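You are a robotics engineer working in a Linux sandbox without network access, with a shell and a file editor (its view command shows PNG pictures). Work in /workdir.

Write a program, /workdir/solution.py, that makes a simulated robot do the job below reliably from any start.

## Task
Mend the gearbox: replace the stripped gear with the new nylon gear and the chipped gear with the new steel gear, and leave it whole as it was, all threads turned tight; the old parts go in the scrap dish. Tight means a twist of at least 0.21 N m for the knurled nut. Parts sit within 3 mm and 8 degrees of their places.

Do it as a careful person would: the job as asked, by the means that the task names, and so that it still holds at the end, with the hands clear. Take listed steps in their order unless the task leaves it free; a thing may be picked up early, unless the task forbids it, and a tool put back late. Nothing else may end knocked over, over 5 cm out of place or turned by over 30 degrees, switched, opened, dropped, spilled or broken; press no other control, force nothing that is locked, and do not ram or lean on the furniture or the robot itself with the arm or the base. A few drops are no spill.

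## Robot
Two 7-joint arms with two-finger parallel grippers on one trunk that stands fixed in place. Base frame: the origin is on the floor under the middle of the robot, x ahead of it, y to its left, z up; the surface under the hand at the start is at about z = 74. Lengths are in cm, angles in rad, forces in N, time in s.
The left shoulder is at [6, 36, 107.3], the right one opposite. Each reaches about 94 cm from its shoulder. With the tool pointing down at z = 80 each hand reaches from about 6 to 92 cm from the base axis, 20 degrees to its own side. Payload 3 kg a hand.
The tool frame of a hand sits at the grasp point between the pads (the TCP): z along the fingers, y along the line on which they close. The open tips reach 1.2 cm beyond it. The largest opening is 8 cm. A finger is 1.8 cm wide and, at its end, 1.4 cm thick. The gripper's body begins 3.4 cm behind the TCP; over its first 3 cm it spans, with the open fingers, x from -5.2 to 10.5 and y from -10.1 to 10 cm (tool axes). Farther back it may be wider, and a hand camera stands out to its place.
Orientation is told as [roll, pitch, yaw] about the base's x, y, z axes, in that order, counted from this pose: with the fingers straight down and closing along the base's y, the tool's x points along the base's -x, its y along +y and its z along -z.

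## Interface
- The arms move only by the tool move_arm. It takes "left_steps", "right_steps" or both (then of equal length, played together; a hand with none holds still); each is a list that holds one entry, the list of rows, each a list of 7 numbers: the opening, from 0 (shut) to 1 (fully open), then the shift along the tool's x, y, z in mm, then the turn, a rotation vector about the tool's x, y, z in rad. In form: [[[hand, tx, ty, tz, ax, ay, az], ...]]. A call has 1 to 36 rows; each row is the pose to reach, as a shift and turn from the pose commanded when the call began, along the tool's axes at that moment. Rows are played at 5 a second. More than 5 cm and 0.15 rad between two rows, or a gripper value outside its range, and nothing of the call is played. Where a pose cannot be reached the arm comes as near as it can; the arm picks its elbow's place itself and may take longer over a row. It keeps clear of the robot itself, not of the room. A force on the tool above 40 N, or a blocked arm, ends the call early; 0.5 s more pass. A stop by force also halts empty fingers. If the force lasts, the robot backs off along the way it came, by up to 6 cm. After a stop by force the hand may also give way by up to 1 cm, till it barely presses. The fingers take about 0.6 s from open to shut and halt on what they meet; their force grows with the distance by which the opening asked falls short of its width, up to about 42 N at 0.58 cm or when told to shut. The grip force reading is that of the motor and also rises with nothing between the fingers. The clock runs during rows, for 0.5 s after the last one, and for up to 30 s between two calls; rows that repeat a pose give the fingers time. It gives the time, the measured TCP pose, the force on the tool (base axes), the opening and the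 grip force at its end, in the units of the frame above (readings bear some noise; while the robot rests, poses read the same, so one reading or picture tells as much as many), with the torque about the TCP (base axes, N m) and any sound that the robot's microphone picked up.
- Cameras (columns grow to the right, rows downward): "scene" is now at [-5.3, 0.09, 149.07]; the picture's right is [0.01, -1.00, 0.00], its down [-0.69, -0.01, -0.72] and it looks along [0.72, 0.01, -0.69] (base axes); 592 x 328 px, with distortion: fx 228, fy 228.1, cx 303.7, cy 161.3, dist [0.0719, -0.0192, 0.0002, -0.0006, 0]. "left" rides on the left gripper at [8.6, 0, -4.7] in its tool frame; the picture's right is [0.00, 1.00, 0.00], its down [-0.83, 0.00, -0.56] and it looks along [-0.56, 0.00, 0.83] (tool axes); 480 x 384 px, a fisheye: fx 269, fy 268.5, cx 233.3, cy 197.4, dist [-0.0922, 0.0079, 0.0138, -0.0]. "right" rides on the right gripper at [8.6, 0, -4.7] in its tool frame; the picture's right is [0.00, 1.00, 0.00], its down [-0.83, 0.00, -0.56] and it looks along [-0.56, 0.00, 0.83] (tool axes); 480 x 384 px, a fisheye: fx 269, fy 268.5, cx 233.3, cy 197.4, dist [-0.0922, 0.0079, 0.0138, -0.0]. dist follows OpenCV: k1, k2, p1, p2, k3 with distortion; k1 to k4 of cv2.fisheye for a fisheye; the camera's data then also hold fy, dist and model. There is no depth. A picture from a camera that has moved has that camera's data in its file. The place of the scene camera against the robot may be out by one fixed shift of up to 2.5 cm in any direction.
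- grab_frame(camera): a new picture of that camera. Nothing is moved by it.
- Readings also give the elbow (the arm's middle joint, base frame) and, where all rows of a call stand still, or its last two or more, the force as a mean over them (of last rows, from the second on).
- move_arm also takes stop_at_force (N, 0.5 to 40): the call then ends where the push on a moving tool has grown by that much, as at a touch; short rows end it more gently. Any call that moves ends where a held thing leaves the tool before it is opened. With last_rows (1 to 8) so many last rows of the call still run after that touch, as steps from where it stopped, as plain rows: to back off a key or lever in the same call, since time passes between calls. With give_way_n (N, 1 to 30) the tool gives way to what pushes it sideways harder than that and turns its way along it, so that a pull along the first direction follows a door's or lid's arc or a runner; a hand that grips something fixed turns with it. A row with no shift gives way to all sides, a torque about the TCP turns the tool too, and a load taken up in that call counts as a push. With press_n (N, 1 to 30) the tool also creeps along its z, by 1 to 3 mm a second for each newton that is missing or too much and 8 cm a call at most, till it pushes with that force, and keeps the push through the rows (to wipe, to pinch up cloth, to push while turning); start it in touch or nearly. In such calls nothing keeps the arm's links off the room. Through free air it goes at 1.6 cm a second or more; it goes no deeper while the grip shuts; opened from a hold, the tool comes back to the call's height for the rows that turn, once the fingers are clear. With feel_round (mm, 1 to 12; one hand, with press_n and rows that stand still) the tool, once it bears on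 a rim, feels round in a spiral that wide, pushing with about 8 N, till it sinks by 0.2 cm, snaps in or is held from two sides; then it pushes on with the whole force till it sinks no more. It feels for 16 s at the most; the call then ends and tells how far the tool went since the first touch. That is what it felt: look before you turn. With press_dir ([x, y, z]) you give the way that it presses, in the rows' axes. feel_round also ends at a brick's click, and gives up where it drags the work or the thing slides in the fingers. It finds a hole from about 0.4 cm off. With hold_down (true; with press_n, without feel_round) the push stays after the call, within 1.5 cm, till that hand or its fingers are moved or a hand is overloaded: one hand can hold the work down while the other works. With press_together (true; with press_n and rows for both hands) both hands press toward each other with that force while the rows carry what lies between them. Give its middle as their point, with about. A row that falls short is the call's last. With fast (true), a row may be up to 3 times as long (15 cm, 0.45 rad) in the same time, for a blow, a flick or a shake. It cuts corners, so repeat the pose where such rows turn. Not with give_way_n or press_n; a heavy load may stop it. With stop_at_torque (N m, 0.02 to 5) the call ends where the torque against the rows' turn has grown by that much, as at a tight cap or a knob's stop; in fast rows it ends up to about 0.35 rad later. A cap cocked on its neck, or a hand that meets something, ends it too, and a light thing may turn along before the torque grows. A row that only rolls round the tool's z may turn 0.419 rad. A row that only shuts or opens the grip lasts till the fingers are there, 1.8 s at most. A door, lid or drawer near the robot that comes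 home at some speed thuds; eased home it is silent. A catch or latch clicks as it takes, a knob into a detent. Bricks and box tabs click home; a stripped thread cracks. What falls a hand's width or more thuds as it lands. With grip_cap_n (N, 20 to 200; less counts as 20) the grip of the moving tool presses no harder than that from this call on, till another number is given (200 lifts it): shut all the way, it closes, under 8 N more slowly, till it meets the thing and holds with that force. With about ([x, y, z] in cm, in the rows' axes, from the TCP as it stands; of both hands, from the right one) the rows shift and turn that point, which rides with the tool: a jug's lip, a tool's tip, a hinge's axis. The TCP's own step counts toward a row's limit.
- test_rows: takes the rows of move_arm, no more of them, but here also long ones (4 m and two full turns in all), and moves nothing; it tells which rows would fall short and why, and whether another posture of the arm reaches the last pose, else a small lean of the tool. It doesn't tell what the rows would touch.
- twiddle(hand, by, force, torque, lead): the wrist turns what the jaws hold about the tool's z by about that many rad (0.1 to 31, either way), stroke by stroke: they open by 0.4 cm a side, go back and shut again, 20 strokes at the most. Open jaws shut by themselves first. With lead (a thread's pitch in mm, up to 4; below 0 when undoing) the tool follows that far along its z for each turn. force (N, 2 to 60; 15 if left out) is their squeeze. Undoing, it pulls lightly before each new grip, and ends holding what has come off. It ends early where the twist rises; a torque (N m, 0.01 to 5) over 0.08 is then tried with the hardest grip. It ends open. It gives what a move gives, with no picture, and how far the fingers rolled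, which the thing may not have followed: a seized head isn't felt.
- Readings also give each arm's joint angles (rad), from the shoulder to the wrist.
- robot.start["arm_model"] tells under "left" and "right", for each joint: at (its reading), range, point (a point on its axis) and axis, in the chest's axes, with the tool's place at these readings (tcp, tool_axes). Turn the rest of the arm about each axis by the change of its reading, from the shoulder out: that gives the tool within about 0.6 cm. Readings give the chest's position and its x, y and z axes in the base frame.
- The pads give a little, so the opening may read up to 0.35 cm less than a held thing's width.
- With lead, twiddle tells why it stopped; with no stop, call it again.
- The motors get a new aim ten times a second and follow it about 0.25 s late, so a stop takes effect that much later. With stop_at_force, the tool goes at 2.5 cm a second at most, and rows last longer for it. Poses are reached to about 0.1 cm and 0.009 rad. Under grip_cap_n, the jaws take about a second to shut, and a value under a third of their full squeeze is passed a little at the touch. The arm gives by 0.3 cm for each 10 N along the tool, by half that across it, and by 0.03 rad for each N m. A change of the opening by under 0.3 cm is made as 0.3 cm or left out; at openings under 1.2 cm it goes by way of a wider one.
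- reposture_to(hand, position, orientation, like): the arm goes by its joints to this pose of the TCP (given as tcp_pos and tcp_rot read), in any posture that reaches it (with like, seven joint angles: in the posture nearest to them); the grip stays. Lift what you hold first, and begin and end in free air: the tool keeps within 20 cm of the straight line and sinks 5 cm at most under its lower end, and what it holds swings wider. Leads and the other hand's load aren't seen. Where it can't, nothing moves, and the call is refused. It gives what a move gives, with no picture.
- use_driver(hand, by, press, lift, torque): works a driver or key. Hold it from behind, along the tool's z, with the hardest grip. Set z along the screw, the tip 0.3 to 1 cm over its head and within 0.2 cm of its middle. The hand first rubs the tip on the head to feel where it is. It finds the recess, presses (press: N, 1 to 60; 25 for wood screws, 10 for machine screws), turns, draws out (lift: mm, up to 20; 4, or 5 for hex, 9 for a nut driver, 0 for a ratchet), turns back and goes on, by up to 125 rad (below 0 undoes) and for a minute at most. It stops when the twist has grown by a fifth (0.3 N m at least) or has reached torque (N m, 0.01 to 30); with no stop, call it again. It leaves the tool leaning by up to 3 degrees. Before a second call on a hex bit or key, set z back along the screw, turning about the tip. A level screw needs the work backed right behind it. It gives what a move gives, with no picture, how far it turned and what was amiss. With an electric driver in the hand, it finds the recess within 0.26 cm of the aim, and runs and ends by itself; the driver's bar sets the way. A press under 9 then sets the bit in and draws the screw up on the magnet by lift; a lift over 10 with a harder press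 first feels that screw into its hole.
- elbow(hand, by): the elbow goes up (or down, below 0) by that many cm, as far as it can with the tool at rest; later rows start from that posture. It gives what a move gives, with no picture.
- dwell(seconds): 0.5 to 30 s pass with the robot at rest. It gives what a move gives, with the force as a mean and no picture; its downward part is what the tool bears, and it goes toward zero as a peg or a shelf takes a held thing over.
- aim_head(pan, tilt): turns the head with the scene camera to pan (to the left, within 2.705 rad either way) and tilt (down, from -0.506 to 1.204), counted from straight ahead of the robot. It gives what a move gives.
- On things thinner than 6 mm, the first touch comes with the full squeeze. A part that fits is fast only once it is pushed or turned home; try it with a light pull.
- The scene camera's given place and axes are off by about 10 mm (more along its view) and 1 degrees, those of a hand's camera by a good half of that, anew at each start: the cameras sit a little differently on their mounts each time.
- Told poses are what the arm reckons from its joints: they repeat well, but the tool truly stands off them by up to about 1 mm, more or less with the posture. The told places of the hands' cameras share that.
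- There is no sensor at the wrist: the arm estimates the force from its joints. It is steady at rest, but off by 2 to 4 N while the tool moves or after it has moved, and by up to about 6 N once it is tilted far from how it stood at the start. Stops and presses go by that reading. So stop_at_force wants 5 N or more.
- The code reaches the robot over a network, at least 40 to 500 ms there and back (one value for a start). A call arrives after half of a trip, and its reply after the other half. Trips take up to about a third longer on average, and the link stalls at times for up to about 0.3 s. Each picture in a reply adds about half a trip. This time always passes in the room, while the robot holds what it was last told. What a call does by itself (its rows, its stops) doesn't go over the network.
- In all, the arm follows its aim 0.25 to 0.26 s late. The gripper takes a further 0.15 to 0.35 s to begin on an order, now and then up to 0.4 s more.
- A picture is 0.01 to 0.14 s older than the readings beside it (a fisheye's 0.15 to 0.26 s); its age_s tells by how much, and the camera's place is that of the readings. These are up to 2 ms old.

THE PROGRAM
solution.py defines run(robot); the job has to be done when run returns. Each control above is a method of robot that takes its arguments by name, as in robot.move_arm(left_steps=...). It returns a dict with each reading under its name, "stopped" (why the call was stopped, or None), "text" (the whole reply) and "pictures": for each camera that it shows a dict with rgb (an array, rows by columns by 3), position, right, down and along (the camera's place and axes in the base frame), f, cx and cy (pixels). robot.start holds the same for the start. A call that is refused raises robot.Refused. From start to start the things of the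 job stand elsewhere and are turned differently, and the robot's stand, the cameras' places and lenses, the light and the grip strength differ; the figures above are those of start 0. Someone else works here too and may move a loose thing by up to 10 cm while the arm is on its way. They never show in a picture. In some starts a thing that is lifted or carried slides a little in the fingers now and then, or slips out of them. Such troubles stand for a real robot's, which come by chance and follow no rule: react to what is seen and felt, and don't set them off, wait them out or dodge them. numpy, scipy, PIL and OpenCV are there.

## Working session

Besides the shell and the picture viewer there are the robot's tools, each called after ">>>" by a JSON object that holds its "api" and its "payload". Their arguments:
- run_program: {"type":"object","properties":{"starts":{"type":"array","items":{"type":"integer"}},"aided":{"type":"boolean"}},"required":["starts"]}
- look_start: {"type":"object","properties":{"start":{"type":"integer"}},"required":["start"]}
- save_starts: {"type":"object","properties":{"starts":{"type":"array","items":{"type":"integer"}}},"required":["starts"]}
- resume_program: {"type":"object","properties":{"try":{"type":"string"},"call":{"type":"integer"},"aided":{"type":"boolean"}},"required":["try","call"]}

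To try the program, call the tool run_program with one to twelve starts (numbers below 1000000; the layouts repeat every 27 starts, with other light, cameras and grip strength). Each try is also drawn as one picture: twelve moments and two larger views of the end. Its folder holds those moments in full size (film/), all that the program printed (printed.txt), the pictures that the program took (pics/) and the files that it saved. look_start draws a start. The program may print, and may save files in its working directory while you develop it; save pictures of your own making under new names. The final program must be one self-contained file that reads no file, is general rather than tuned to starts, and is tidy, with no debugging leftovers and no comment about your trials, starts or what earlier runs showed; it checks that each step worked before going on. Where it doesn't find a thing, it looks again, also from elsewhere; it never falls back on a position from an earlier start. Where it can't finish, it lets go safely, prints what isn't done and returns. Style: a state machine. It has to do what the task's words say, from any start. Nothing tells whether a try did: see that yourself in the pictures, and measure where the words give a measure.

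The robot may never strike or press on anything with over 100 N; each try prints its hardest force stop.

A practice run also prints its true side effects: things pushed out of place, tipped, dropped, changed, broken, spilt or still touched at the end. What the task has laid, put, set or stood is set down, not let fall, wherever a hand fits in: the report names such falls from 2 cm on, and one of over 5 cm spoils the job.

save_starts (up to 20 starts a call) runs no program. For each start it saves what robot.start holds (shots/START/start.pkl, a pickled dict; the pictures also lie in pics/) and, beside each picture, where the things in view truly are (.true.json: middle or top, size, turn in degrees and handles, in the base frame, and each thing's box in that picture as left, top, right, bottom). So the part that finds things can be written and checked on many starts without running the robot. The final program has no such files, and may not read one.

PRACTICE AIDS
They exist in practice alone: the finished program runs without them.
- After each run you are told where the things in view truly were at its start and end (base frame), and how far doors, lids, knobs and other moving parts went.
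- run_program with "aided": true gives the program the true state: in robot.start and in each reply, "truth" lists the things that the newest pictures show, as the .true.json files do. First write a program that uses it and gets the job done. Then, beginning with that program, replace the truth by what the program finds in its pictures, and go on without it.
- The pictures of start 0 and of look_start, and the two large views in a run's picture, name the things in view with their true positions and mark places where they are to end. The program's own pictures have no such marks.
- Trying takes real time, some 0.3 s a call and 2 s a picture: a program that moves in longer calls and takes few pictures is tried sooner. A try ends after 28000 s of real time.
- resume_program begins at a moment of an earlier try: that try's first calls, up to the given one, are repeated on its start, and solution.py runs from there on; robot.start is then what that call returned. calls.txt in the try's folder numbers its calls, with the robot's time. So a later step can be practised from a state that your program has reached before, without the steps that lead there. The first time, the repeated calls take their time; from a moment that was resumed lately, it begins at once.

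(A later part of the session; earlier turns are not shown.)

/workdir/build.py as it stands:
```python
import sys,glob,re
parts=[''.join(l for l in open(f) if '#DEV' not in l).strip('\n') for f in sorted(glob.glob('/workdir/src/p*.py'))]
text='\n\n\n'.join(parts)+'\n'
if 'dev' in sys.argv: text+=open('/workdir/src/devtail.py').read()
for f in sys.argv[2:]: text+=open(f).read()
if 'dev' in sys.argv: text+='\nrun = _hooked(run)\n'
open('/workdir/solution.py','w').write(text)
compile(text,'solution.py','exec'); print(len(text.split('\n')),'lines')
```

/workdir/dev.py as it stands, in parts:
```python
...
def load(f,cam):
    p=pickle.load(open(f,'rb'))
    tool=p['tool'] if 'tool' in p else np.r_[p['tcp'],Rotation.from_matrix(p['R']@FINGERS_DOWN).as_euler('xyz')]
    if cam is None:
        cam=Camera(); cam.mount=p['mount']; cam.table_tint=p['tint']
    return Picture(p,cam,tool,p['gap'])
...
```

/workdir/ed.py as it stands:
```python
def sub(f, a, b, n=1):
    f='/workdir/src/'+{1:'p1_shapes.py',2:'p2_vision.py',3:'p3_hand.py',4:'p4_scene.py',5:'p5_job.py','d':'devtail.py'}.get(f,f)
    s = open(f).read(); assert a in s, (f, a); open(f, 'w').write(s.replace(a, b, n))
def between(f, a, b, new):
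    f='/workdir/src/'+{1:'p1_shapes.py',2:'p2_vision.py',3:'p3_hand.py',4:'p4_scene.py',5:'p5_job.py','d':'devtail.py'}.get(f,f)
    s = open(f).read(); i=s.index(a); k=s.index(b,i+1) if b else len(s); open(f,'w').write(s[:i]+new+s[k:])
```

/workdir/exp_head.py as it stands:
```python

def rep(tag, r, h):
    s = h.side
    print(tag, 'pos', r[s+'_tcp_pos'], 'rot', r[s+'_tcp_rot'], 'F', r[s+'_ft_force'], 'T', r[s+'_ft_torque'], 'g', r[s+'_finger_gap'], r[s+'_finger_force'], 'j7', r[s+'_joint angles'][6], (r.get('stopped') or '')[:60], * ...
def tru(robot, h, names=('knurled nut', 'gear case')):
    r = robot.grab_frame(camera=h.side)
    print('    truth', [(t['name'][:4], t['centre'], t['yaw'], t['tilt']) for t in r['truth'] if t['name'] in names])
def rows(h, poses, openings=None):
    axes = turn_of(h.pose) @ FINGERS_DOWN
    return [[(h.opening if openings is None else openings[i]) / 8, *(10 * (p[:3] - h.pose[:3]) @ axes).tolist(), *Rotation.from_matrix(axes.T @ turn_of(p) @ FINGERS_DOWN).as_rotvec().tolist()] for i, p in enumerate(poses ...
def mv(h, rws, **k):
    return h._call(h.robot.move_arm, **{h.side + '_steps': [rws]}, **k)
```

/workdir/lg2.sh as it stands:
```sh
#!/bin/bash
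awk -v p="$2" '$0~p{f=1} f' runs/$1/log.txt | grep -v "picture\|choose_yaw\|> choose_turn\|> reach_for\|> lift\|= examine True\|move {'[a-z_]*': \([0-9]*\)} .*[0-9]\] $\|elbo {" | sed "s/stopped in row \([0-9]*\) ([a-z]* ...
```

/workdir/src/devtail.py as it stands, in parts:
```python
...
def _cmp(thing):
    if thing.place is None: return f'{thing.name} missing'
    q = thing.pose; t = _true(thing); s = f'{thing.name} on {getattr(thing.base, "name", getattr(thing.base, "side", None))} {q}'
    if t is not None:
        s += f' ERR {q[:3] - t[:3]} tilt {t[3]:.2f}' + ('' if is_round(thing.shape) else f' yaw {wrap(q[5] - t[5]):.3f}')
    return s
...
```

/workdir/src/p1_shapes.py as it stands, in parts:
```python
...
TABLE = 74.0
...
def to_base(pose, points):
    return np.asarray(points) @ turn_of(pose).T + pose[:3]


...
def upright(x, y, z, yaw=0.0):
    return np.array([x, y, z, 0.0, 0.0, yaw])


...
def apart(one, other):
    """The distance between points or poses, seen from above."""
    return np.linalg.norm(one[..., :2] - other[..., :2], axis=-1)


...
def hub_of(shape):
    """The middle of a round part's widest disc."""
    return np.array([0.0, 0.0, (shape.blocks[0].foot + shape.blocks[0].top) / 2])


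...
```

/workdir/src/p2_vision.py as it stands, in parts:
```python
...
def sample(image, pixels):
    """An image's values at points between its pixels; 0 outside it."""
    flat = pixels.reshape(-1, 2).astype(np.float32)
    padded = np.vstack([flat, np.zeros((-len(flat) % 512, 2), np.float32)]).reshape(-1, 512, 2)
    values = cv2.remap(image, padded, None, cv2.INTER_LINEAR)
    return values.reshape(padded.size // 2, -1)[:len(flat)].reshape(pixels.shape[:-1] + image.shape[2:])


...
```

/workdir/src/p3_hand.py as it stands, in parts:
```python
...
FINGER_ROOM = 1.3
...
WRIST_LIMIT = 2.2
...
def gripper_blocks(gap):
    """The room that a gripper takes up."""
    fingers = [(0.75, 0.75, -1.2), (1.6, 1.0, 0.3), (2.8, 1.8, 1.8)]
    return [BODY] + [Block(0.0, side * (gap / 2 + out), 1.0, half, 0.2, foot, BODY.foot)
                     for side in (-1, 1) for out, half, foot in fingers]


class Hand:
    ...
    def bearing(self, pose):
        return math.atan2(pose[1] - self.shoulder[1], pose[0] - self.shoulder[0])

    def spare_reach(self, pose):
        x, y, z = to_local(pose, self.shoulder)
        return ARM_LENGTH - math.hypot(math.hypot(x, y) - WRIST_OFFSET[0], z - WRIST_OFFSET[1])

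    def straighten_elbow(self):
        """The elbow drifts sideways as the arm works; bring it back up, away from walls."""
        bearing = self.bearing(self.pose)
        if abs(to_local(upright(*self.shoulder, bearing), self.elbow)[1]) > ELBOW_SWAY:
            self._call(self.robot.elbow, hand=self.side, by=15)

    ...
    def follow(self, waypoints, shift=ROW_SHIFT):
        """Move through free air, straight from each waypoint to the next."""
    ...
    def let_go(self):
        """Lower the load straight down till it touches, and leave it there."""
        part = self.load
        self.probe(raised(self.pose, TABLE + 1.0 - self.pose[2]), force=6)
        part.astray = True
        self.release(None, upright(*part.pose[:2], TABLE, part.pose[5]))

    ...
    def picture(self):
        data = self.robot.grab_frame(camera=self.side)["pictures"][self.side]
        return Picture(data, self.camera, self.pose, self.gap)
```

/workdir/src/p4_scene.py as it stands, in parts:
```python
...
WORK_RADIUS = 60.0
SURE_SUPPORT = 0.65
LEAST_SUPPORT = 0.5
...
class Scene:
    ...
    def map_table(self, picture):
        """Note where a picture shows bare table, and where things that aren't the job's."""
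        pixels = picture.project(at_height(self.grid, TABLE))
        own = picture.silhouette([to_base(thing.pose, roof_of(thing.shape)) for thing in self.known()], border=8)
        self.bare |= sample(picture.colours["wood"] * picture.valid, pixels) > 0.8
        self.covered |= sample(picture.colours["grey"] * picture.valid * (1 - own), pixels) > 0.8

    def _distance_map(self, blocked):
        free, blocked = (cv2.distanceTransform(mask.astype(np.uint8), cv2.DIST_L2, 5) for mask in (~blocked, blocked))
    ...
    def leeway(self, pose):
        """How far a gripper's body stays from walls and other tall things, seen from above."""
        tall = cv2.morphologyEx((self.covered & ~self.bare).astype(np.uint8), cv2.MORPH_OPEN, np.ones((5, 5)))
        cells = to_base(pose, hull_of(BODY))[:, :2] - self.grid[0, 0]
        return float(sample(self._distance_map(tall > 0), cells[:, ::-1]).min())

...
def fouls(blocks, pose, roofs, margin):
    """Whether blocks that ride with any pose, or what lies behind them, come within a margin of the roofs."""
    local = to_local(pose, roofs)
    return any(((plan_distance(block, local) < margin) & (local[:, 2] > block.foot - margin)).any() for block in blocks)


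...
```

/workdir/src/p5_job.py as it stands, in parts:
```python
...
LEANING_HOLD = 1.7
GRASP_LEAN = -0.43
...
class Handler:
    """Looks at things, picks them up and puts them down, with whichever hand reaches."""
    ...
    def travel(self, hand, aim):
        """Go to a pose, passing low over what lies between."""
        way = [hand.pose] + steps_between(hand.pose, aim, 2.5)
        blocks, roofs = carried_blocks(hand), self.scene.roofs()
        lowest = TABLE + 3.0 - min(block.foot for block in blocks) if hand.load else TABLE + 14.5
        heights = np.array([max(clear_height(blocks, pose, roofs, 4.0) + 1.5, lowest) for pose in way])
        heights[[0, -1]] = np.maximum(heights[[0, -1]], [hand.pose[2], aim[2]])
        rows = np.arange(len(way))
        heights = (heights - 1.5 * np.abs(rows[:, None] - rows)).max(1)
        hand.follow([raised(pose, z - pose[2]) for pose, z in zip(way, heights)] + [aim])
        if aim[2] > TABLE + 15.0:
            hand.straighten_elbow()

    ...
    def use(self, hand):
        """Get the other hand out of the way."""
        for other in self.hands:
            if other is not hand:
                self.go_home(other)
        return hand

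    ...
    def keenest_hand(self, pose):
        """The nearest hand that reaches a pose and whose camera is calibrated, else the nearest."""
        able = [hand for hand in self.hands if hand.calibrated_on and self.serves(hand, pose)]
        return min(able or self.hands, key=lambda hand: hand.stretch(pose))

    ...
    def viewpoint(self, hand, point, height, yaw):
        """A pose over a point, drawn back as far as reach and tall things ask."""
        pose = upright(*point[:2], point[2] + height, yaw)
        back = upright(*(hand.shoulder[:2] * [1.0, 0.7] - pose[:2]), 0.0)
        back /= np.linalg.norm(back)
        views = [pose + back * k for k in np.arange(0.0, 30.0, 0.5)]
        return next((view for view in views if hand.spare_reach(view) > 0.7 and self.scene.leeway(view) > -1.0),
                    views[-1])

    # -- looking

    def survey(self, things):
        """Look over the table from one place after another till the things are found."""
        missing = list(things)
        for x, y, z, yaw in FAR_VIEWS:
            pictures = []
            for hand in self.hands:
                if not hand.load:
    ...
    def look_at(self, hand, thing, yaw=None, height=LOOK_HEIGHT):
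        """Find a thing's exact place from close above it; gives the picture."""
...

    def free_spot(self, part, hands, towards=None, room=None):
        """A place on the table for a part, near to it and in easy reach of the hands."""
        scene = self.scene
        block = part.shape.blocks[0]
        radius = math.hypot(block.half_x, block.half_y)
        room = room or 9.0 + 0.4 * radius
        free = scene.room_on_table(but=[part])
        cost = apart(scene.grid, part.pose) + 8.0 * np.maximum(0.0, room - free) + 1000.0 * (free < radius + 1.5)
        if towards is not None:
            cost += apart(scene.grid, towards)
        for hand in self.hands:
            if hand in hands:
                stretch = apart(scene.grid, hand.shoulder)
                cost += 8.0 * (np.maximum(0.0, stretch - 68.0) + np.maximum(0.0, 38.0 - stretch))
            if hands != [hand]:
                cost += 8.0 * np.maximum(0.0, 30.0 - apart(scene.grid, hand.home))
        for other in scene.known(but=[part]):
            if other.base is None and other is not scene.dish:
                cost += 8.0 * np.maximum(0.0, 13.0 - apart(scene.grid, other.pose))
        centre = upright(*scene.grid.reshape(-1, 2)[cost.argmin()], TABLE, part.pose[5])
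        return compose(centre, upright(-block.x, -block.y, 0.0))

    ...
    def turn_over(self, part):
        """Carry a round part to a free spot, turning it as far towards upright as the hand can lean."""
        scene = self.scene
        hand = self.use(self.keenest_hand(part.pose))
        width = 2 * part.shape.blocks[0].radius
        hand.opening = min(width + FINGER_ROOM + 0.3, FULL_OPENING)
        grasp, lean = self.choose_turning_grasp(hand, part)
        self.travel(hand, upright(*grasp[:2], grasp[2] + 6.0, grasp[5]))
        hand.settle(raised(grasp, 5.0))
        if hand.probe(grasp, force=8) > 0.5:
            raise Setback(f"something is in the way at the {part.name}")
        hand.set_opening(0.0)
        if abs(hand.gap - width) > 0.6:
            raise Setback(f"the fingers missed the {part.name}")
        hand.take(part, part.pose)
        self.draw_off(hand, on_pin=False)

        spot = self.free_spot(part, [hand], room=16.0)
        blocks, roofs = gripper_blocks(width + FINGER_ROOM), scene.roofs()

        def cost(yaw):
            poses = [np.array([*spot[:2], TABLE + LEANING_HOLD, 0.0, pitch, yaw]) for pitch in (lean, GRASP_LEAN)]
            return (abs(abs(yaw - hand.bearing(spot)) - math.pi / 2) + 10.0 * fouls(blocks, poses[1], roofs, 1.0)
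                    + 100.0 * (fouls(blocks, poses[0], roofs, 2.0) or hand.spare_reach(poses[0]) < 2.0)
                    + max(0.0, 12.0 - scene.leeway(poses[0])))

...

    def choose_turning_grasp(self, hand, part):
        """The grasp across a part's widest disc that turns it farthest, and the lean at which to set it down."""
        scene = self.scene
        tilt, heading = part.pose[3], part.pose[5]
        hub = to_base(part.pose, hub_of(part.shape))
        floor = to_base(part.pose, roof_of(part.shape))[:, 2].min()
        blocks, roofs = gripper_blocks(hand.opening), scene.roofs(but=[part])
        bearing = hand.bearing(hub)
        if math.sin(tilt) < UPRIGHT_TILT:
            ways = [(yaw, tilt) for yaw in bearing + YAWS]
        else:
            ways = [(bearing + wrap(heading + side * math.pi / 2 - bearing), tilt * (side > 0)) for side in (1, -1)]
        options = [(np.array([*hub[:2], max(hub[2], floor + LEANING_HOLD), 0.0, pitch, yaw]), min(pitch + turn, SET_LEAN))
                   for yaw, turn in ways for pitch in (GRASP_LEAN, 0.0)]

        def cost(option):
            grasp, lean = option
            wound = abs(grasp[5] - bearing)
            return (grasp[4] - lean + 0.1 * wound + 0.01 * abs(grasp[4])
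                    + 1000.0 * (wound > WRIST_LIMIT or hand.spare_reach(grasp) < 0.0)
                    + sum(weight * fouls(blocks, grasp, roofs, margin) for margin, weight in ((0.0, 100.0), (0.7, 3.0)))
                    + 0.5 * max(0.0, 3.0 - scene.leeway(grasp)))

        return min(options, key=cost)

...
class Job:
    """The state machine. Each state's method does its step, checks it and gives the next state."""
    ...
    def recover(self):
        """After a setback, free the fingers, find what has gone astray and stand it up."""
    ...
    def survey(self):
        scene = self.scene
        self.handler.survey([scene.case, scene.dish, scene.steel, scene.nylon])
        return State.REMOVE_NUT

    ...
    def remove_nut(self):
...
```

```bash
cd /workdir && ./lg2.sh 031_start9 "find_astray" 210 | grep -v "= spot\|= track\|measure_grip\|look_at\|> pick" | head -120
```

```text
 > find_astray knurled nut
 > examine left knurled nut [52.75 2.5 74. 0. 0. 0. ]
 = fit_lying 0.78 [52.97 2.25 75.76 3.1 0. 1.26]
 > turn_over knurled nut
 = choose_turning_grasp (([53.02, 2.24, 75.5 , 0. , -0.43, -0.62]), 0.93)
 #140 325.8 move {17, 'force': 8} [53.01, 2.23, 75.51] [0.002, -0.434, -0.62] F [-2.0, -1.2, 0.1] Tz 0.11 g 4.56 0.0 E [27, 20, 127] 
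 #142 329.4 move {5, 'force': 25} [52.93, 2.26, 76.97] [0.002, -0.433, -0.627] F [-2.5, 0.9, -1.0] Tz -0.19 g 2.9 37.9 E [26, 21, 128] 
 = free_spot [53. 2. 74. 0. 0. 1.26]
 #145 340.9 move {21, 'force': 6} [53.03, 2.04, 75.76] [0.005, 0.927, -2.203] F [-3.5, -0.2, 1.3] Tz -0.1 g 2.9 37.9 E [29, 19, 122] r20:force
 > find_astray knurled nut
 > examine left knurled nut [52.9 2.86 74. 0. 0. 0. ]
 = fit_lying 0.6 [52.14 1.84 75.43 1.57 0. 2.47]
 > turn_over knurled nut
 = choose_turning_grasp (([52.92, 2.82, 75.67, 0. , -0.43, -2.24]), 0.93)
 #158 369.4 move {17, 'force': 8} [52.91, 2.77, 75.64] [0.005, -0.43, -2.244] F [-2.2, -0.4, -0.4] Tz 0.14 g 4.5 0.0 E [35, 39, 122] 
 #160 373.1 move {5, 'force': 25} [52.92, 2.78, 77.14] [0.005, -0.43, -2.244] F [-3.1, 0.1, -1.6] Tz 0.05 g 2.86 37.6 E [35, 39, 123] 
 = free_spot [52. 2. 74. 0. 0. 2.47]
 #163 383.0 move {21, 'force': 6} [52.07, 1.97, 75.48] [-0.005, 0.927, -2.22] F [-1.7, -1.1, 2.9] Tz -0.04 g 2.86 37.8 E [28, 17, 123] r21:force
 > find_astray knurled nut
 > examine left knurled nut [51.78 1.94 74. 0. 0. 0. ]
 = fit_lying 0.88 [51.92 1.88 73.93 0.02 0. -1.55]
 #178 413.1 move {8, 'force': 8} [51.84, 1.92, 75.45] [0.002, -0.002, -0.637] F [-3.6, 0.1, 0.5] Tz 0.12 g 4.16 0.0 E [29, 24, 128] 
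 #181 417.2 move {5, 'force': 25} [51.81, 1.96, 76.97] [0.002, -0.002, -0.637] F [-2.7, 1.4, -3.0] Tz -0.17 g 2.87 38.2 E [28, 25, 129] 
 = free_spot [52. 0. 74. 0. 0. 0.]
 > find_astray knurled nut
 > examine left knurled nut [52. -0.25 74. 0. 0. 0. ]
 = fit_lying 0.62 [52.71 0.88 75.5 1.59 0. -0.66]
 > turn_over knurled nut
 = choose_turning_grasp (([51.95, -0.11, 75.7 , 0. , -0.43, 0.91]), 0.93)
 #198 458.2 move {17, 'force': 8} [51.95, -0.05, 75.7] [0.007, -0.429, 0.909] F [-1.9, -1.8, 0.4] Tz 0.08 g 4.5 0.1 E [17, 10, 125] 
 #200 462.0 move {5, 'force': 25} [51.98, -0.05, 77.21] [0.005, -0.429, 0.909] F [-1.6, 0.1, -1.1] Tz -0.07 g 2.86 38.3 E [17, 11, 125] 
 = free_spot [53. 1. 74. 0. 0. -0.66]
 #204 477.1 move {21, 'force': 6} [53.01, 1.01, 75.46] [0.0, 0.926, -2.215] F [-2.0, -1.1, 0.7] Tz 0.04 g 2.86 37.8 E [28, 17, 122] r21:force
 > find_astray knurled nut
 > examine left knurled nut [53.22 0.97 74. 0. 0. 0. ]
 = fit_lying 0.88 [53.07 0.98 73.89 0.02 0. -1.89]
 #219 506.9 move {8, 'force': 8} [52.99, 1.03, 75.49] [0.002, 0.0, -0.644] F [-3.4, 0.4, 1.5] Tz 0.08 g 4.16 0.0 E [29, 24, 127] 
 SETBACK the fingers missed the knurled nut
 #227 523.1 move {10, 'force': 8} [54.68, 22.93, 77.06] [-0.002, -0.002, -0.262] F [-4.2, 0.1, 2.2] Tz 0.14 g 3.4 0.0 E [28, 33, 132] 
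 #230 527.2 move {5, 'force': 25} [54.69, 22.94, 78.52] [0.002, 0.005, -0.262] F [-4.5, 0.6, -2.8] Tz -0.13 g 2.14 38.1 E [27, 33, 132] 
 = free_spot [43. 43. 74. 0. 0. 0.]
 > find_astray nylon gear
 > examine left nylon gear [43. 43.5 74. 0. 0. 0. ]
 = fit_lying 0.69 [42.89 43.45 77.77 3.12 0. -0.62]
 > turn_over nylon gear
 = choose_turning_grasp (([42.88, 43.43, 77.07, 0. , -0.43, 0.2 ]), 0.93)
 #245 562.8 move {5} [42.85, 43.54, 83.04] [0.007, 0.0, 0.199] F [-2.9, 0.0, 0.7] Tz 0.06 g 6.18 0.0 E [12, 52, 135] the left forearm leant on something, up to 52 N|hardest press of base, trunk or arm so far: 3
 SETBACK the left hand didn't get to its aim: r1:the arm was blocked (forearm on something outside)
 > find_astray nylon gear
 #246 565.2 move {8} [42.84, 43.42, 92.52] [-0.001, -0.003, 0.197] F [-1.9, 0.4, 0.3] Tz -0.01 g 7.98 0.0 E [2, 53, 135] the left forearm leant on something, up to 23 N|hardest press of base, trunk or arm so fa
 SETBACK the left hand didn't get to its aim: r8:the arm was blocked (forearm on something outside)
 > find_astray nylon gear
 #247 566.5 move {2} [42.96, 43.32, 93.11] [0.002, -0.002, 0.196] F [-1.0, 0.5, -1.4] Tz -0.03 g 7.98 0.1 E [2, 54, 134] the left forearm leant on something, up to 37 N|hardest press of base, trunk or arm so fa
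 > examine left nylon gear [42.89 43.45 74. 0. 0. 0. ]
 #250 571.6 move {5} [42.87, 43.48, 86.03] [0.002, -0.002, 0.196] F [-3.9, -0.3, -0.1] Tz 0.09 g 7.98 0.0 E [12, 41, 139] hardest press of base, trunk or arm so far: 43 N
 #252 575.1 move {11} [42.86, 43.47, 85.95] [-0.002, 0.002, 1.103] F [-2.6, 1.7, 1.4] Tz 0.14 g 7.98 0.2 E [12, 40, 139] hardest press of base, trunk or arm so far: 43 N
 #254 580.0 move {18} [42.88, 43.38, 86.01] [-0.007, 0.0, -0.705] F [-3.5, 0.2, 1.6] Tz 0.14 g 7.98 0.2 E [10, 47, 138] hardest press of base, trunk or arm so far: 43 N
 = fit_lying 0.7 [42.85 43.43 73.95 0.01 0. 2.69]
 #256 584.4 move {11} [42.82, 43.5, 87.12] [0.002, -0.002, 0.203] F [0.0, 0.5, 0.6] Tz 0.1 g 7.98 0.0 E [10, 43, 139] hardest press of base, trunk or arm so far: 43 N
 #258 587.8 move {8} [42.88, 43.41, 81.09] [0.004, -0.002, 0.199] F [-3.3, -0.9, 1.1] Tz 0.12 g 3.45 0.1 E [19, 31, 137] hardest press of base, trunk or arm so far: 43 N
 #259 589.0 move {2} [42.86, 43.44, 79.81] [0.004, -0.002, 0.199] F [-2.2, -0.6, 0.6] Tz 0.1 g 3.45 0.1 E [21, 30, 136] hardest press of base, trunk or arm so far: 43 N
 #260 591.8 move {10, 'force': 8} [42.91, 43.51, 77.1] [-0.007, -0.002, 0.197] F [-2.5, -0.2, -0.8] Tz 0.16 g 3.45 0.1 E [24, 26, 133] hardest press of base, trunk or arm so far: 43 N
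 #261 593.6 move {3} [42.88, 43.51, 77.1] [-0.007, -0.002, 0.199] F [-2.9, -0.2, -0.7] Tz 0.17 g 2.16 38.2 E [24, 26, 133] hardest press of base, trunk or arm so far: 43 N
 #263 595.9 move {5, 'force': 25} [42.85, 43.49, 78.62] [-0.007, -0.002, 0.199] F [-2.8, -0.4, -2.3] Tz -0.02 g 2.16 38.0 E [22, 27, 134] hardest press of base, trunk or arm so far: 43 N
 = free_spot [43. 43. 74. 0. 0. -0.]
 #264 600.3 move {14} [43.16, 42.93, 84.99] [-0.007, 0.003, -1.276] F [-3.7, 1.3, -0.4] Tz 0.11 g 2.16 38.0 E [14, 38, 139] hardest press of base, trunk or arm so far: 43 N
 #265 604.3 move {12} [42.92, 43.11, 84.98] [0.019, 1.348, -1.26] F [-2.6, -2.1, 1.3] Tz -0.2 g 2.16 38.0 E [20, 14, 127] hardest press of base, trunk or arm so far: 43 N
 #266 605.7 move {3} [42.99, 42.95, 80.47] [-0.014, 1.351, -1.293] F [-1.4, -1.3, 1.6] Tz 0.04 g 2.16 38.0 E [22, 13, 123] hardest press of base, trunk or arm so far: 43 N
 #267 607.7 move {3} [42.99, 42.96, 80.48] [-0.014, 1.351, -1.293] F [-1.4, -1.3, 1.9] Tz 0.03 g 7.99 0.0 E [22, 13, 123] hardest press of base, trunk or arm so far: 43 N
 #268 609.3 move {4} [42.97, 43.0, 88.52] [-0.016, 1.351, -1.295] F [-1.6, 0.3, 0.3] Tz -0.14 g 7.99 0.1 E [19, 16, 129] hardest press of base, trunk or arm so far: 43 N
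 > find_astray nylon gear
 #269 614.0 move {18} [43.02, 42.98, 93.17] [0.003, -0.002, 0.19] F [-2.2, 0.2, -0.7] Tz -0.04 g 7.99 0.1 E [3, 48, 138] hardest press of base, trunk or arm so far: 43 N
 > examine left nylon gear [42.25 45.25 74. 0. 0. 0. ]
 #272 617.8 move {5} [42.26, 45.27, 86.04] [-0.004, 0.004, 0.248] F [-3.9, 0.0, -0.2] Tz 0.06 g 7.99 0.1 E [12, 41, 139] hardest press of base, trunk or arm so far: 43 N
 #274 621.2 move {11} [42.23, 45.29, 85.98] [0.0, -0.004, 1.15] F [-2.6, 0.2, 1.8] Tz 0.02 g 7.99 0.0 E [12, 41, 139] hardest press of base, trunk or arm so far: 43 N
 #276 626.1 move {18} [42.24, 45.2, 85.96] [-0.002, -0.002, -0.651] F [-0.9, -1.2, 0.6] Tz 0.06 g 7.99 0.0 E [9, 49, 137] hardest press of base, trunk or arm so far: 43 N
 = fit_lying 0.71 [42.28 45.21 73.9 0. 0. 2.69]
 #278 630.8 move {13} [61.16, 32.89, 87.21] [0.002, 0.0, -0.056] F [-1.5, 1.4, 0.3] Tz 0.02 g 7.99 0.0 E [24, 47, 132] hardest press of base, trunk or arm so far: 43 N
 #280 633.9 move {8} [61.22, 33.42, 81.27] [0.002, 0.0, -0.049] F [-3.4, -0.3, -0.6] Tz 0.06 g 3.43 0.0 E [27, 48, 129] hardest press of base, trunk or arm so far: 43 N
 #281 635.3 move {3} [61.29, 33.38, 78.84] [0.002, 0.0, -0.049] F [-1.8, -1.3, 0.1] Tz 0.0 g 3.43 0.1 E [28, 48, 128] hardest press of base, trunk or arm so far: 43 N
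 #282 637.3 move {6, 'force': 8} [61.37, 33.39, 77.25] [-0.004, -0.002, -0.043] F [-2.3, -0.9, 2.2] Tz 0.13 g 3.43 0.1 E [29, 48, 127] hardest press of base, trunk or arm so far: 43 N
 #283 639.7 move {3} [61.37, 33.39, 77.26] [-0.004, -0.002, -0.043] F [-2.5, -1.2, 3.1] Tz 0.14 g 2.15 37.8 E [29, 48, 127] hardest press of base, trunk or arm so far: 43 N
 #285 642.1 move {5, 'force': 25} [61.36, 33.43, 78.78] [-0.004, -0.002, -0.043] F [-2.7, -1.4, -4.4] Tz -0.03 g 2.14 37.6 E [28, 48, 128] hardest press of base, trunk or arm so far: 43 N
 = free_spot [40. 13. 74. 0. 0. -0.]
 #286 646.3 move {17} [39.96, 12.94, 85.06] [0.0, 0.003, 1.051] F [-1.8, -1.6, -2.5] Tz 0.06 g 2.14 38.4 E [17, 33, 138] hardest press of base, trunk or arm so far: 43 N
 #287 649.0 move {12} [40.01, 12.92, 84.95] [-0.003, 0.944, 1.049] F [-2.3, -0.3, -3.4] Tz 0.09 g 2.14 38.0 E [25, 55, 126] the left forearm leant on something, up to 51 N|hardest press of base, trunk or arm so
 SETBACK the left hand didn't get to its aim: r10:the arm was blocked (forearm on something outside)
 #288 651.2 move {3} [40.05, 12.95, 84.99] [-0.005, 0.946, 1.044] F [-2.5, -0.5, -0.7] Tz 0.05 g 7.99 0.1 E [25, 55, 126] the left forearm leant on something, up to 14 N|hardest press of base, trunk or arm so f
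 #289 652.2 move {4} [40.0, 12.86, 85.21] [-0.005, 0.948, 1.042] F [-1.6, -0.8, -1.9] Tz -0.01 g 7.99 0.1 E [25, 55, 126] the left forearm leant on something, up to 33 N|hardest press of base, trunk or arm so f
 SETBACK the left hand didn't get to its aim: r2:the arm was blocked
 > find_astray steel gear
 #290 653.4 move {19} [39.79, 12.68, 85.65] [-0.005, 0.948, 1.042] F [-2.9, -0.4, -2.2] Tz 0.13 g 7.99 0.0 E [25, 55, 126] the left forearm leant on something, up to 25 N|hardest press of base, trunk or arm so 
 SETBACK the left hand didn't get to its aim: r2:the arm was blocked
 > find_astray steel gear
 #291 654.4 move {18} [39.77, 12.66, 85.77] [-0.005, 0.948, 1.042] F [-2.3, -0.8, -2.7] Tz 0.09 g 7.99 0.0 E [25, 55, 126] the left forearm leant on something, up to 22 N|hardest press of base, trunk or arm so 
 SETBACK the left hand didn't get to its aim: r2:the arm was blocked
 > find_astray steel gear
 #292 655.5 move {18} [39.74, 12.64, 85.91] [-0.005, 0.948, 1.044] F [-1.9, -0.4, -2.0] Tz 0.05 g 7.99 0.1 E [25, 55, 127] the left forearm leant on something, up to 26 N|hardest press of base, trunk or arm so 
 SETBACK the left hand didn't get to its aim: r2:the arm was blocked
```

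```bash
cd /workdir && cat > t16.py <<'E'
import re,sys,glob
for run in sys.argv[1:]:
    L=[];R=[]
    for l in open(run+'/log.txt'):
        m=re.search(r"#(\d+) [\d.]+ (\w+) \{'?(left|right)?.*?\} \[([-\d., ]+)\] \[([-\d., ]+)\].* E \[(-?\d+), (-?\d+), (-?\d+)\]",l)
        if m:
            e=[int(m.group(k)) for k in (6,7,8)]
            (L if e[1]>0 else R).append((abs(e[1]),m.group(1),m.group(4),m.group(5).split(',')[2],e))
    txt=open(run+'/log.txt').read()
    print(run[5:],'L',max(L),'R',max(R)[0],'leant',txt.count('leant on'),'elbow calls',txt.count(' elbo '))
E
python3 t16.py runs/025_* runs/026_* runs/024_*; grep -h "leant" runs/0[12]*/log.txt | cut -c1-250 | head -5
```

```text
025_start10 L (38, '4', '34.97, 30.98, 103.96', ' 0.0', [-11, 38, 135]) R 39 leant 0 elbow calls 0
025_start11 L (40, '4', '34.96, 30.98, 104.03', ' -0.001', [-11, 40, 135]) R 38 leant 0 elbow calls 0
025_start12 L (40, '235', '34.84, 30.96, 103.73', ' 0.002', [-11, 40, 135]) R 38 leant 0 elbow calls 0
025_start9 L (41, '191', '34.97, 30.9, 104.21', ' -0.004', [-10, 41, 135]) R 41 leant 0 elbow calls 0
026_start14 L (39, '4', '35.01, 30.97, 104.0', ' 0.0', [-11, 39, 135]) R 39 leant 0 elbow calls 0
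026_start16 L (40, '197', '35.02, 31.04, 104.0', ' -0.005', [-11, 40, 135]) R 38 leant 0 elbow calls 0
026_start17 L (39, '4', '35.01, 30.97, 103.88', ' -0.002', [-11, 39, 135]) R 38 leant 0 elbow calls 0
026_start18 L (42, '234', '35.14, 31.03, 104.2', ' -0.002', [-10, 42, 135]) R 38 leant 0 elbow calls 0
026_start19 L (38, '4', '35.03, 31.0, 103.99', ' 0.0', [-11, 38, 135]) R 38 leant 0 elbow calls 0
026_start21 L (40, '4', '35.01, 30.93, 104.03', ' -0.002', [-11, 40, 135]) R 38 leant 0 elbow calls 0
026_start22 L (38, '4', '35.03, 31.02, 103.94', ' 0.0', [-11, 38, 135]) R 39 leant 0 elbow calls 0
026_start23 L (42, '223', '35.0, 30.97, 103.9', ' 0.002', [-10, 42, 135]) R 40 leant 0 elbow calls 0
         #189 562.9 move {'left_steps': 11} [44.01, 26.65, 106.1] [0.005, 0.0, -0.004] F [2.6, -0.6, 0.0] Tz -0.01 g 7.99 0.0 the left forearm leant on something, up to 36 N|stops so far: 1|stopped in row 7 (left hand): the arm was blocked (forearm o
         #200 583.9 move {'left_steps': 11} [40.46, 28.33, 103.12] [0.002, -0.002, -0.004] F [1.1, 2.0, 0.5] Tz 0.06 g 7.99 0.0 the left forearm leant on something, up to 33 N|stops so far: 2|stopped in row 9 (left hand): the arm was blocked (forearm
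     #201 587.9 move {'left_steps': 17} [51.12, -6.88, 95.28] [0.0, -0.004, -0.758] F [-0.2, 2.1, -0.5] Tz -0.14 g 7.99 0.0 the left forearm leant on something, up to 11 N|stops so far: 2
         #211 606.0 move {'left_steps': 11} [39.13, 28.87, 102.23] [0.007, 0.0, 0.002] F [1.3, -0.2, -0.5] Tz 0.07 g 7.99 0.1 the left forearm leant on something, up to 32 N|hardest press of base, trunk or arm so far: 31 N|stops so far: 3|stopped in 
         #222 627.4 move {'left_steps': 11} [39.26, 28.88, 102.49] [0.005, 0.001, 0.0] F [1.1, 1.1, 1.1] Tz 0.07 g 7.99 0.2 the left forearm leant on something, up to 23 N|hardest press of base, trunk or arm so far: 31 N|stops so far: 4|stopped in roTraceback (most recent call last):
  File "/workdir/t16.py", line 4, in <module>
    for l in open(run+'/log.txt'):
             ~~~~^^^^^^^^^^^^^^^^
FileNotFoundError: [Errno 2] No such file or directory: 'runs/024_start1/log.txt'
```

```bash
cd /workdir && python3 - <<'E'
import json,glob,pickle
for s in range(27):
    T={}
    for f in glob.glob(f'shots/{s}/pics/*.true.json')+glob.glob(f'shots/{s}/*.true.json'):
        d=json.load(open(f))
        for t in (d if isinstance(d,list) else d.get('things',d.get('truth',[]))): T[t['name']]=t
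    print(s,{k[:8]:[round(x) for x in (v.get('centre') or v.get('middle') or v.get('top'))[:2]]+[round(v.get('yaw',0))] for k,v in T.items() if k in('gear case','nylon gear','steel gear','scrap dish','leaflet')})
E
```

```text
0 {'gear cas': [76, 20, -73], 'nylon ge': [62, 13, -80], 'steel ge': [70, 39, -95], 'scrap di': [68, -23, -90]}
1 {'gear cas': [69, -6, -113], 'nylon ge': [59, 15, -125], 'steel ge': [68, 24, -85], 'scrap di': [68, -33, -90]}
2 {'gear cas': [71, 2, -129], 'nylon ge': [58, 23, -93], 'steel ge': [80, 34, -103], 'scrap di': [68, -23, -90], 'leaflet': [99, 14, -97]}
3 {'gear cas': [77, 12, -127], 'nylon ge': [53, 14, -130], 'steel ge': [73, 29, -105], 'scrap di': [70, -18, -125]}
4 {'gear cas': [68, -9, -67], 'nylon ge': [52, 10, -81], 'steel ge': [75, 25, -99], 'scrap di': [68, -33, -90]}
5 {'gear cas': [75, -7, -48], 'nylon ge': [75, 13, -107], 'steel ge': [70, 26, -79], 'scrap di': [73, -33, -90]}
6 {'gear cas': [74, 35, -72], 'nylon ge': [59, 27, -78], 'steel ge': [65, 39, -69], 'scrap di': [70, 4, -86]}
7 {'gear cas': [56, -1, -124], 'nylon ge': [65, 22, -61], 'steel ge': [54, 30, -102], 'scrap di': [63, -28, -90], 'leaflet': [92, 1, -99]}
8 {'gear cas': [64, -5, -99], 'nylon ge': [78, 11, -66], 'steel ge': [80, 20, -102], 'scrap di': [73, -28, -90], 'leaflet': [97, 9, -87]}
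9 {'gear cas': [69, 28, -80], 'nylon ge': [55, 23, -68], 'steel ge': [61, 33, -101], 'scrap di': [63, -28, -90], 'leaflet': [92, -1, -96]}
10 {'gear cas': [61, -1, -126], 'nylon ge': [64, 21, -123], 'steel ge': [66, 30, -85], 'scrap di': [63, -28, -90]}
11 {'gear cas': [73, -6, -111], 'nylon ge': [57, 4, -107], 'steel ge': [73, 24, -86], 'scrap di': [68, -33, -90]}
12 {'gear cas': [72, 0, -92], 'nylon ge': [52, 21, -70], 'steel ge': [69, 20, -93], 'scrap di': [63, -28, -90]}
13 {'gear cas': [74, 6, -62], 'nylon ge': [56, 32, -111], 'steel ge': [80, 37, -101], 'scrap di': [68, -18, -90]}
14 {'gear cas': [74, 0, -123], 'nylon ge': [57, 19, -105], 'steel ge': [77, 33, -105], 'scrap di': [68, -23, -90]}
15 {'gear cas': [69, 28, -85], 'nylon ge': [57, 25, -128], 'steel ge': [64, 34, -88], 'scrap di': [64, -3, -137]}
16 {'gear cas': [74, 12, -85], 'nylon ge': [59, 15, -98], 'steel ge': [60, 26, -80], 'scrap di': [68, -33, -90]}
17 {'gear cas': [65, -4, -126], 'nylon ge': [76, 16, -80], 'steel ge': [71, 30, -77], 'scrap di': [78, -33, -90]}
18 {'gear cas': [71, -5, -104], 'nylon ge': [59, 15, -56], 'steel ge': [63, 25, -96], 'scrap di': [68, -33, -90]}
19 {'gear cas': [75, -3, -75], 'nylon ge': [58, 12, -54], 'steel ge': [62, 24, -90], 'scrap di': [56, -1, 104]}
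20 {'gear cas': [68, 25, -99], 'nylon ge': [47, 28, -87], 'steel ge': [66, 45, -104], 'scrap di': [63, -18, -90]}
21 {'gear cas': [70, -11, -130], 'nylon ge': [56, 12, -121], 'steel ge': [71, 24, -93], 'scrap di': [63, -33, -90]}
22 {'gear cas': [73, 5, -88], 'nylon ge': [45, 4, -125], 'steel ge': [68, 14, -86], 'scrap di': [64, -23, 110]}
23 {'gear cas': [64, -6, -136], 'nylon ge': [52, 15, -97], 'steel ge': [69, 28, -93], 'scrap di': [68, -28, -90]}
24 {'gear cas': [61, -13, -38], 'nylon ge': [50, 11, -70], 'steel ge': [56, 23, -90], 'scrap di': [63, -33, -90], 'leaflet': [86, 3, -90]}
25 {'gear cas': [81, 0, -121], 'nylon ge': [68, 26, -85], 'steel ge': [79, 34, -100], 'scrap di': [73, -28, -90]}
26 {'gear cas': [70, 22, -91], 'nylon ge': [58, 26, -73], 'steel ge': [61, 35, -77], 'scrap di': [60, -7, -174], 'leaflet': [94, 6, -101]}
```

```bash
cd /workdir && python3 - <<'E'
from ed import *
between(5, "        views = [pose + back * k", "    # -- looking", '''
        def cost(view):
            return (100.0 * max(0.0, 0.7 - hand.spare_reach(view)) + 5.0 * max(0.0, -1.0 - self.scene.leeway(view))
                    + apart(view, pose))

        return min((pose + back * k for k in np.arange(0.0, 30.0, 0.5)), key=cost)

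''')
sub(5, "        if aim[2] > TABLE + 15.0:\n", "        if aim[2] >= heights[-2] + 1.0 or aim[2] > TABLE + 15.0:\n") if 0 else None
sub(4, "        self.covered |= sample(picture.colours[\"grey\"] * picture.valid * (1 - own), pixels) > 0.8\n",
 "        self.covered |= sample(picture.colours[\"grey\"] * picture.valid * (1 - own), pixels) > 0.8\n        self.covered &= self.grid[..., 0] > FRONT_EDGE\n")
sub(4, "SURE_SUPPORT = 0.65", "FRONT_EDGE = 34.0  # nearer than this, what isn't table is floor\nSURE_SUPPORT = 0.65")
between(5, "        spot = self.free_spot(part, [hand], room=16.0)", "    def choose_turning_grasp", '''        # The hand leans towards the middle, in front of the other arm, so that its elbow swings away from walls.
        spot = self.free_spot(part, [hand], room=16.0, within=self.leaning_room(hand))
        blocks, roofs = gripper_blocks(width + FINGER_ROOM), scene.roofs()

        def cost(yaw):
            poses = [np.array([*spot[:2], TABLE + LEANING_HOLD, 0.0, pitch, yaw]) for pitch in (lean, GRASP_LEAN)]
            return (abs(yaw - hand.bearing(spot) + hand.sign * math.pi / 2) + 10.0 * fouls(blocks, poses[1], roofs, 1.0)
                    + 100.0 * (fouls(blocks, poses[0], roofs, 2.0) or hand.spare_reach(poses[0]) < 2.0))

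        yaws = hand.bearing(spot) - hand.sign * np.linspace(0.3, WRIST_LIMIT, 20)
        above = upright(*spot[:2], TABLE + 7.0, min(yaws, key=cost))
        self.travel(hand, above)
        hand.straighten_elbow()
        hand.follow([above + [0.0, 0.0, 0.0, 0.0, lean, 0.0]])
        hand.let_go()

    def leaning_room(self, hand):
        x, y = np.moveaxis(self.scene.grid, -1, 0)
        return (x > 44.0) & (np.abs(hand.sign * y - 15.0) < 20.0)

''')
sub(5, "towards=None, room=None):", "towards=None, room=None, within=True):")
sub(5, "        if towards is not None:\n            cost += apart", "        cost += 100.0 * np.logical_not(within)\n        if towards is not None:\n            cost += apart")
sub(5, "        self.travel(hand, upright(*grasp[:2], grasp[2] + 6.0, grasp[5]))\n", "        self.travel(hand, upright(*grasp[:2], grasp[2] + 6.0, grasp[5]))\n        hand.straighten_elbow()\n")
E
cat > e8.py <<'E'

def run(robot):
    """Practice: topple parts on purpose and let the recovery stand them up."""
    global SET_LEAN
    job = Job(robot); H = job.handler; sc = job.scene
    job.survey(); job.remove_nut()
    rng = np.random.default_rng(int(robot.start['left_tcp_pos'][0] * 100))
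    for part in (sc.nylon, sc.steel, sc.nut, sc.nylon, sc.steel):
        try:
            hand = H.use(H.keenest_hand(part.pose)); H.look_at(hand, part)
            hub = to_base(part.pose, hub_of(part.shape))
            pose = np.r_[0, 0, 0, math.pi, 0, 0.0]; pose[:3] = hub - to_base(pose, hub_of(part.shape))
            part.place = pose; SET_LEAN = rng.uniform(1.2, 1.4)
            _r = roof_of
            _c = Handler.choose_turning_grasp
            def grasp(self, hand, part):
                g, l = _c(self, hand, part); g[2] = TABLE + LEANING_HOLD; return g, l
            Handler.choose_turning_grasp = grasp
            try: H.turn_over(part)
            finally: Handler.choose_turning_grasp = _c
        except Setback as e: print('setup', e)
        SET_LEAN = 0.93; part.astray = True
        for k in range(2):
            try:
                job.recover(); print(part.name, 'stands', _cmp(part)); break
            except Setback as e: print('recover', e)
        else: part.astray = False; print('gave up', part.name)
E
python3 build.py dev exp_head.py e8.py
```

```text
1696 lines
```

>>> {"api": "run_program", "payload": {"starts": [9,18], "aided": true}}

```text
start 9: the program ran to its end; ended at 666 s after 291 calls; force stops 0; side effects: none; picture: runs/032_start9/film.png
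truly, at the start (base frame, cm): gear case middle [69.3, 28.0, 79.6], turned -80.0 degrees; nylon gear middle [54.8, 22.9, 75.9], turned -68.0 degrees; steel gear middle [61.4, 33.4, 75.4], turned -101.0 degrees; gearbox cover middle [69.8, 22.2, 81.2], turned -80.0 degrees; knurled nut middle [69.9, 20.3, 84.7], turned -80.0 degrees; scrap top [63.0, -28.0, 74.4], turned -90.0 degrees; scrap dish middle [63.0, -28.0, 75.1], turned -90.0 degrees; leaflet middle [91.7, -1.4, 87.3], turned -96.0 degrees
truly, at the end (base frame, cm): gear case middle [69.3, 28.0, 79.6], turned -80.0 degrees; nylon gear middle [45.0, -0.2, 75.9], turned 31.0 degrees; steel gear middle [44.5, 32.7, 75.4], turned -35.0 degrees; gearbox cover middle [69.9, 22.2, 81.2], turned -80.0 degrees; knurled nut middle [63.9, 1.9, 74.9], turned -89.0 degrees; scrap top [63.0, -28.0, 74.4], turned -90.0 degrees; scrap dish middle [63.0, -28.0, 75.1], turned -90.0 degrees
recover the left hand didn't get to its aim: out of reach
recover the left hand didn't get to its aim: out of reach
gave up nylon gear
steel gear stands steel gear on None [44.58 32.62 74.    0.    0.    0.  ] ERR [ 0.08 -0.08  0.  ] tilt 0.00
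knurled nut stands knurled nut on None [63.93  1.91 74.    0.    0.    0.  ] ERR [0.03 0.01 0.  ] tilt 0.00
setup can't find the nylon gear
recover the fingers missed the nylon gear
nylon gear stands nylon gear on None [45.07 -0.17 74.    0.    0.    0.  ] ERR [0.07 0.03 0.  ] tilt 0.00
setup something is in the way at the steel gear
steel gear stands steel gear on None [44.58 32.64 74.    0.    0.    0.  ] ERR [ 0.08 -0.06  0.  ] tilt 0.00

start 18: the program ran to its end; ended at 582 s after 280 calls; force stops 0; side effects: none; picture: runs/032_start18/film.png
truly, at the start (base frame, cm): gear case middle [70.7, -5.0, 79.6], turned -104.0 degrees; nylon gear middle [58.8, 14.6, 75.9], turned -56.0 degrees; steel gear middle [62.8, 25.2, 75.4], turned -96.0 degrees; gearbox cover middle [68.8, -10.5, 81.2], turned -104.0 degrees; knurled nut middle [68.1, -12.3, 84.7], turned -104.0 degrees; scrap top [68.0, -33.0, 74.4], turned -90.0 degrees; scrap dish middle [68.0, -33.0, 75.1], turned -90.0 degrees
truly, at the end (base frame, cm): gear case middle [70.6, -5.0, 79.6], turned -104.0 degrees; nylon gear middle [45.1, -21.1, 75.9], turned -167.0 degrees; steel gear middle [45.4, 33.3, 75.4], turned 7.0 degrees; gearbox cover middle [68.8, -10.5, 81.2], turned -104.0 degrees; knurled nut middle [49.1, -3.1, 74.9], turned 79.0 degrees; scrap top [68.0, -33.0, 74.4], turned -90.0 degrees; scrap dish middle [68.0, -33.0, 75.1], turned -90.0 degrees
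nylon gear stands nylon gear on None [ 44.92 -21.04  74.     0.     0.     0.  ] ERR [-0.18  0.06  0.  ] tilt 0.00
steel gear stands steel gear on None [45.44 33.27 74.    0.    0.    0.  ] ERR [ 0.04 -0.03  0.  ] tilt 0.00
knurled nut stands knurled nut on None [49.05 -3.06 74.    0.    0.    0.  ] ERR [-0.05  0.04  0.  ] tilt 0.00
setup something is in the way at the nylon gear
nylon gear stands nylon gear on None [ 44.93 -20.99  74.     0.     0.     0.  ] ERR [-0.17  0.11  0.  ] tilt 0.00
setup something is in the way at the steel gear
steel gear stands steel gear on None [45.45 33.28 74.    0.    0.    0.  ] ERR [ 0.05 -0.02  0.  ] tilt 0.00
```

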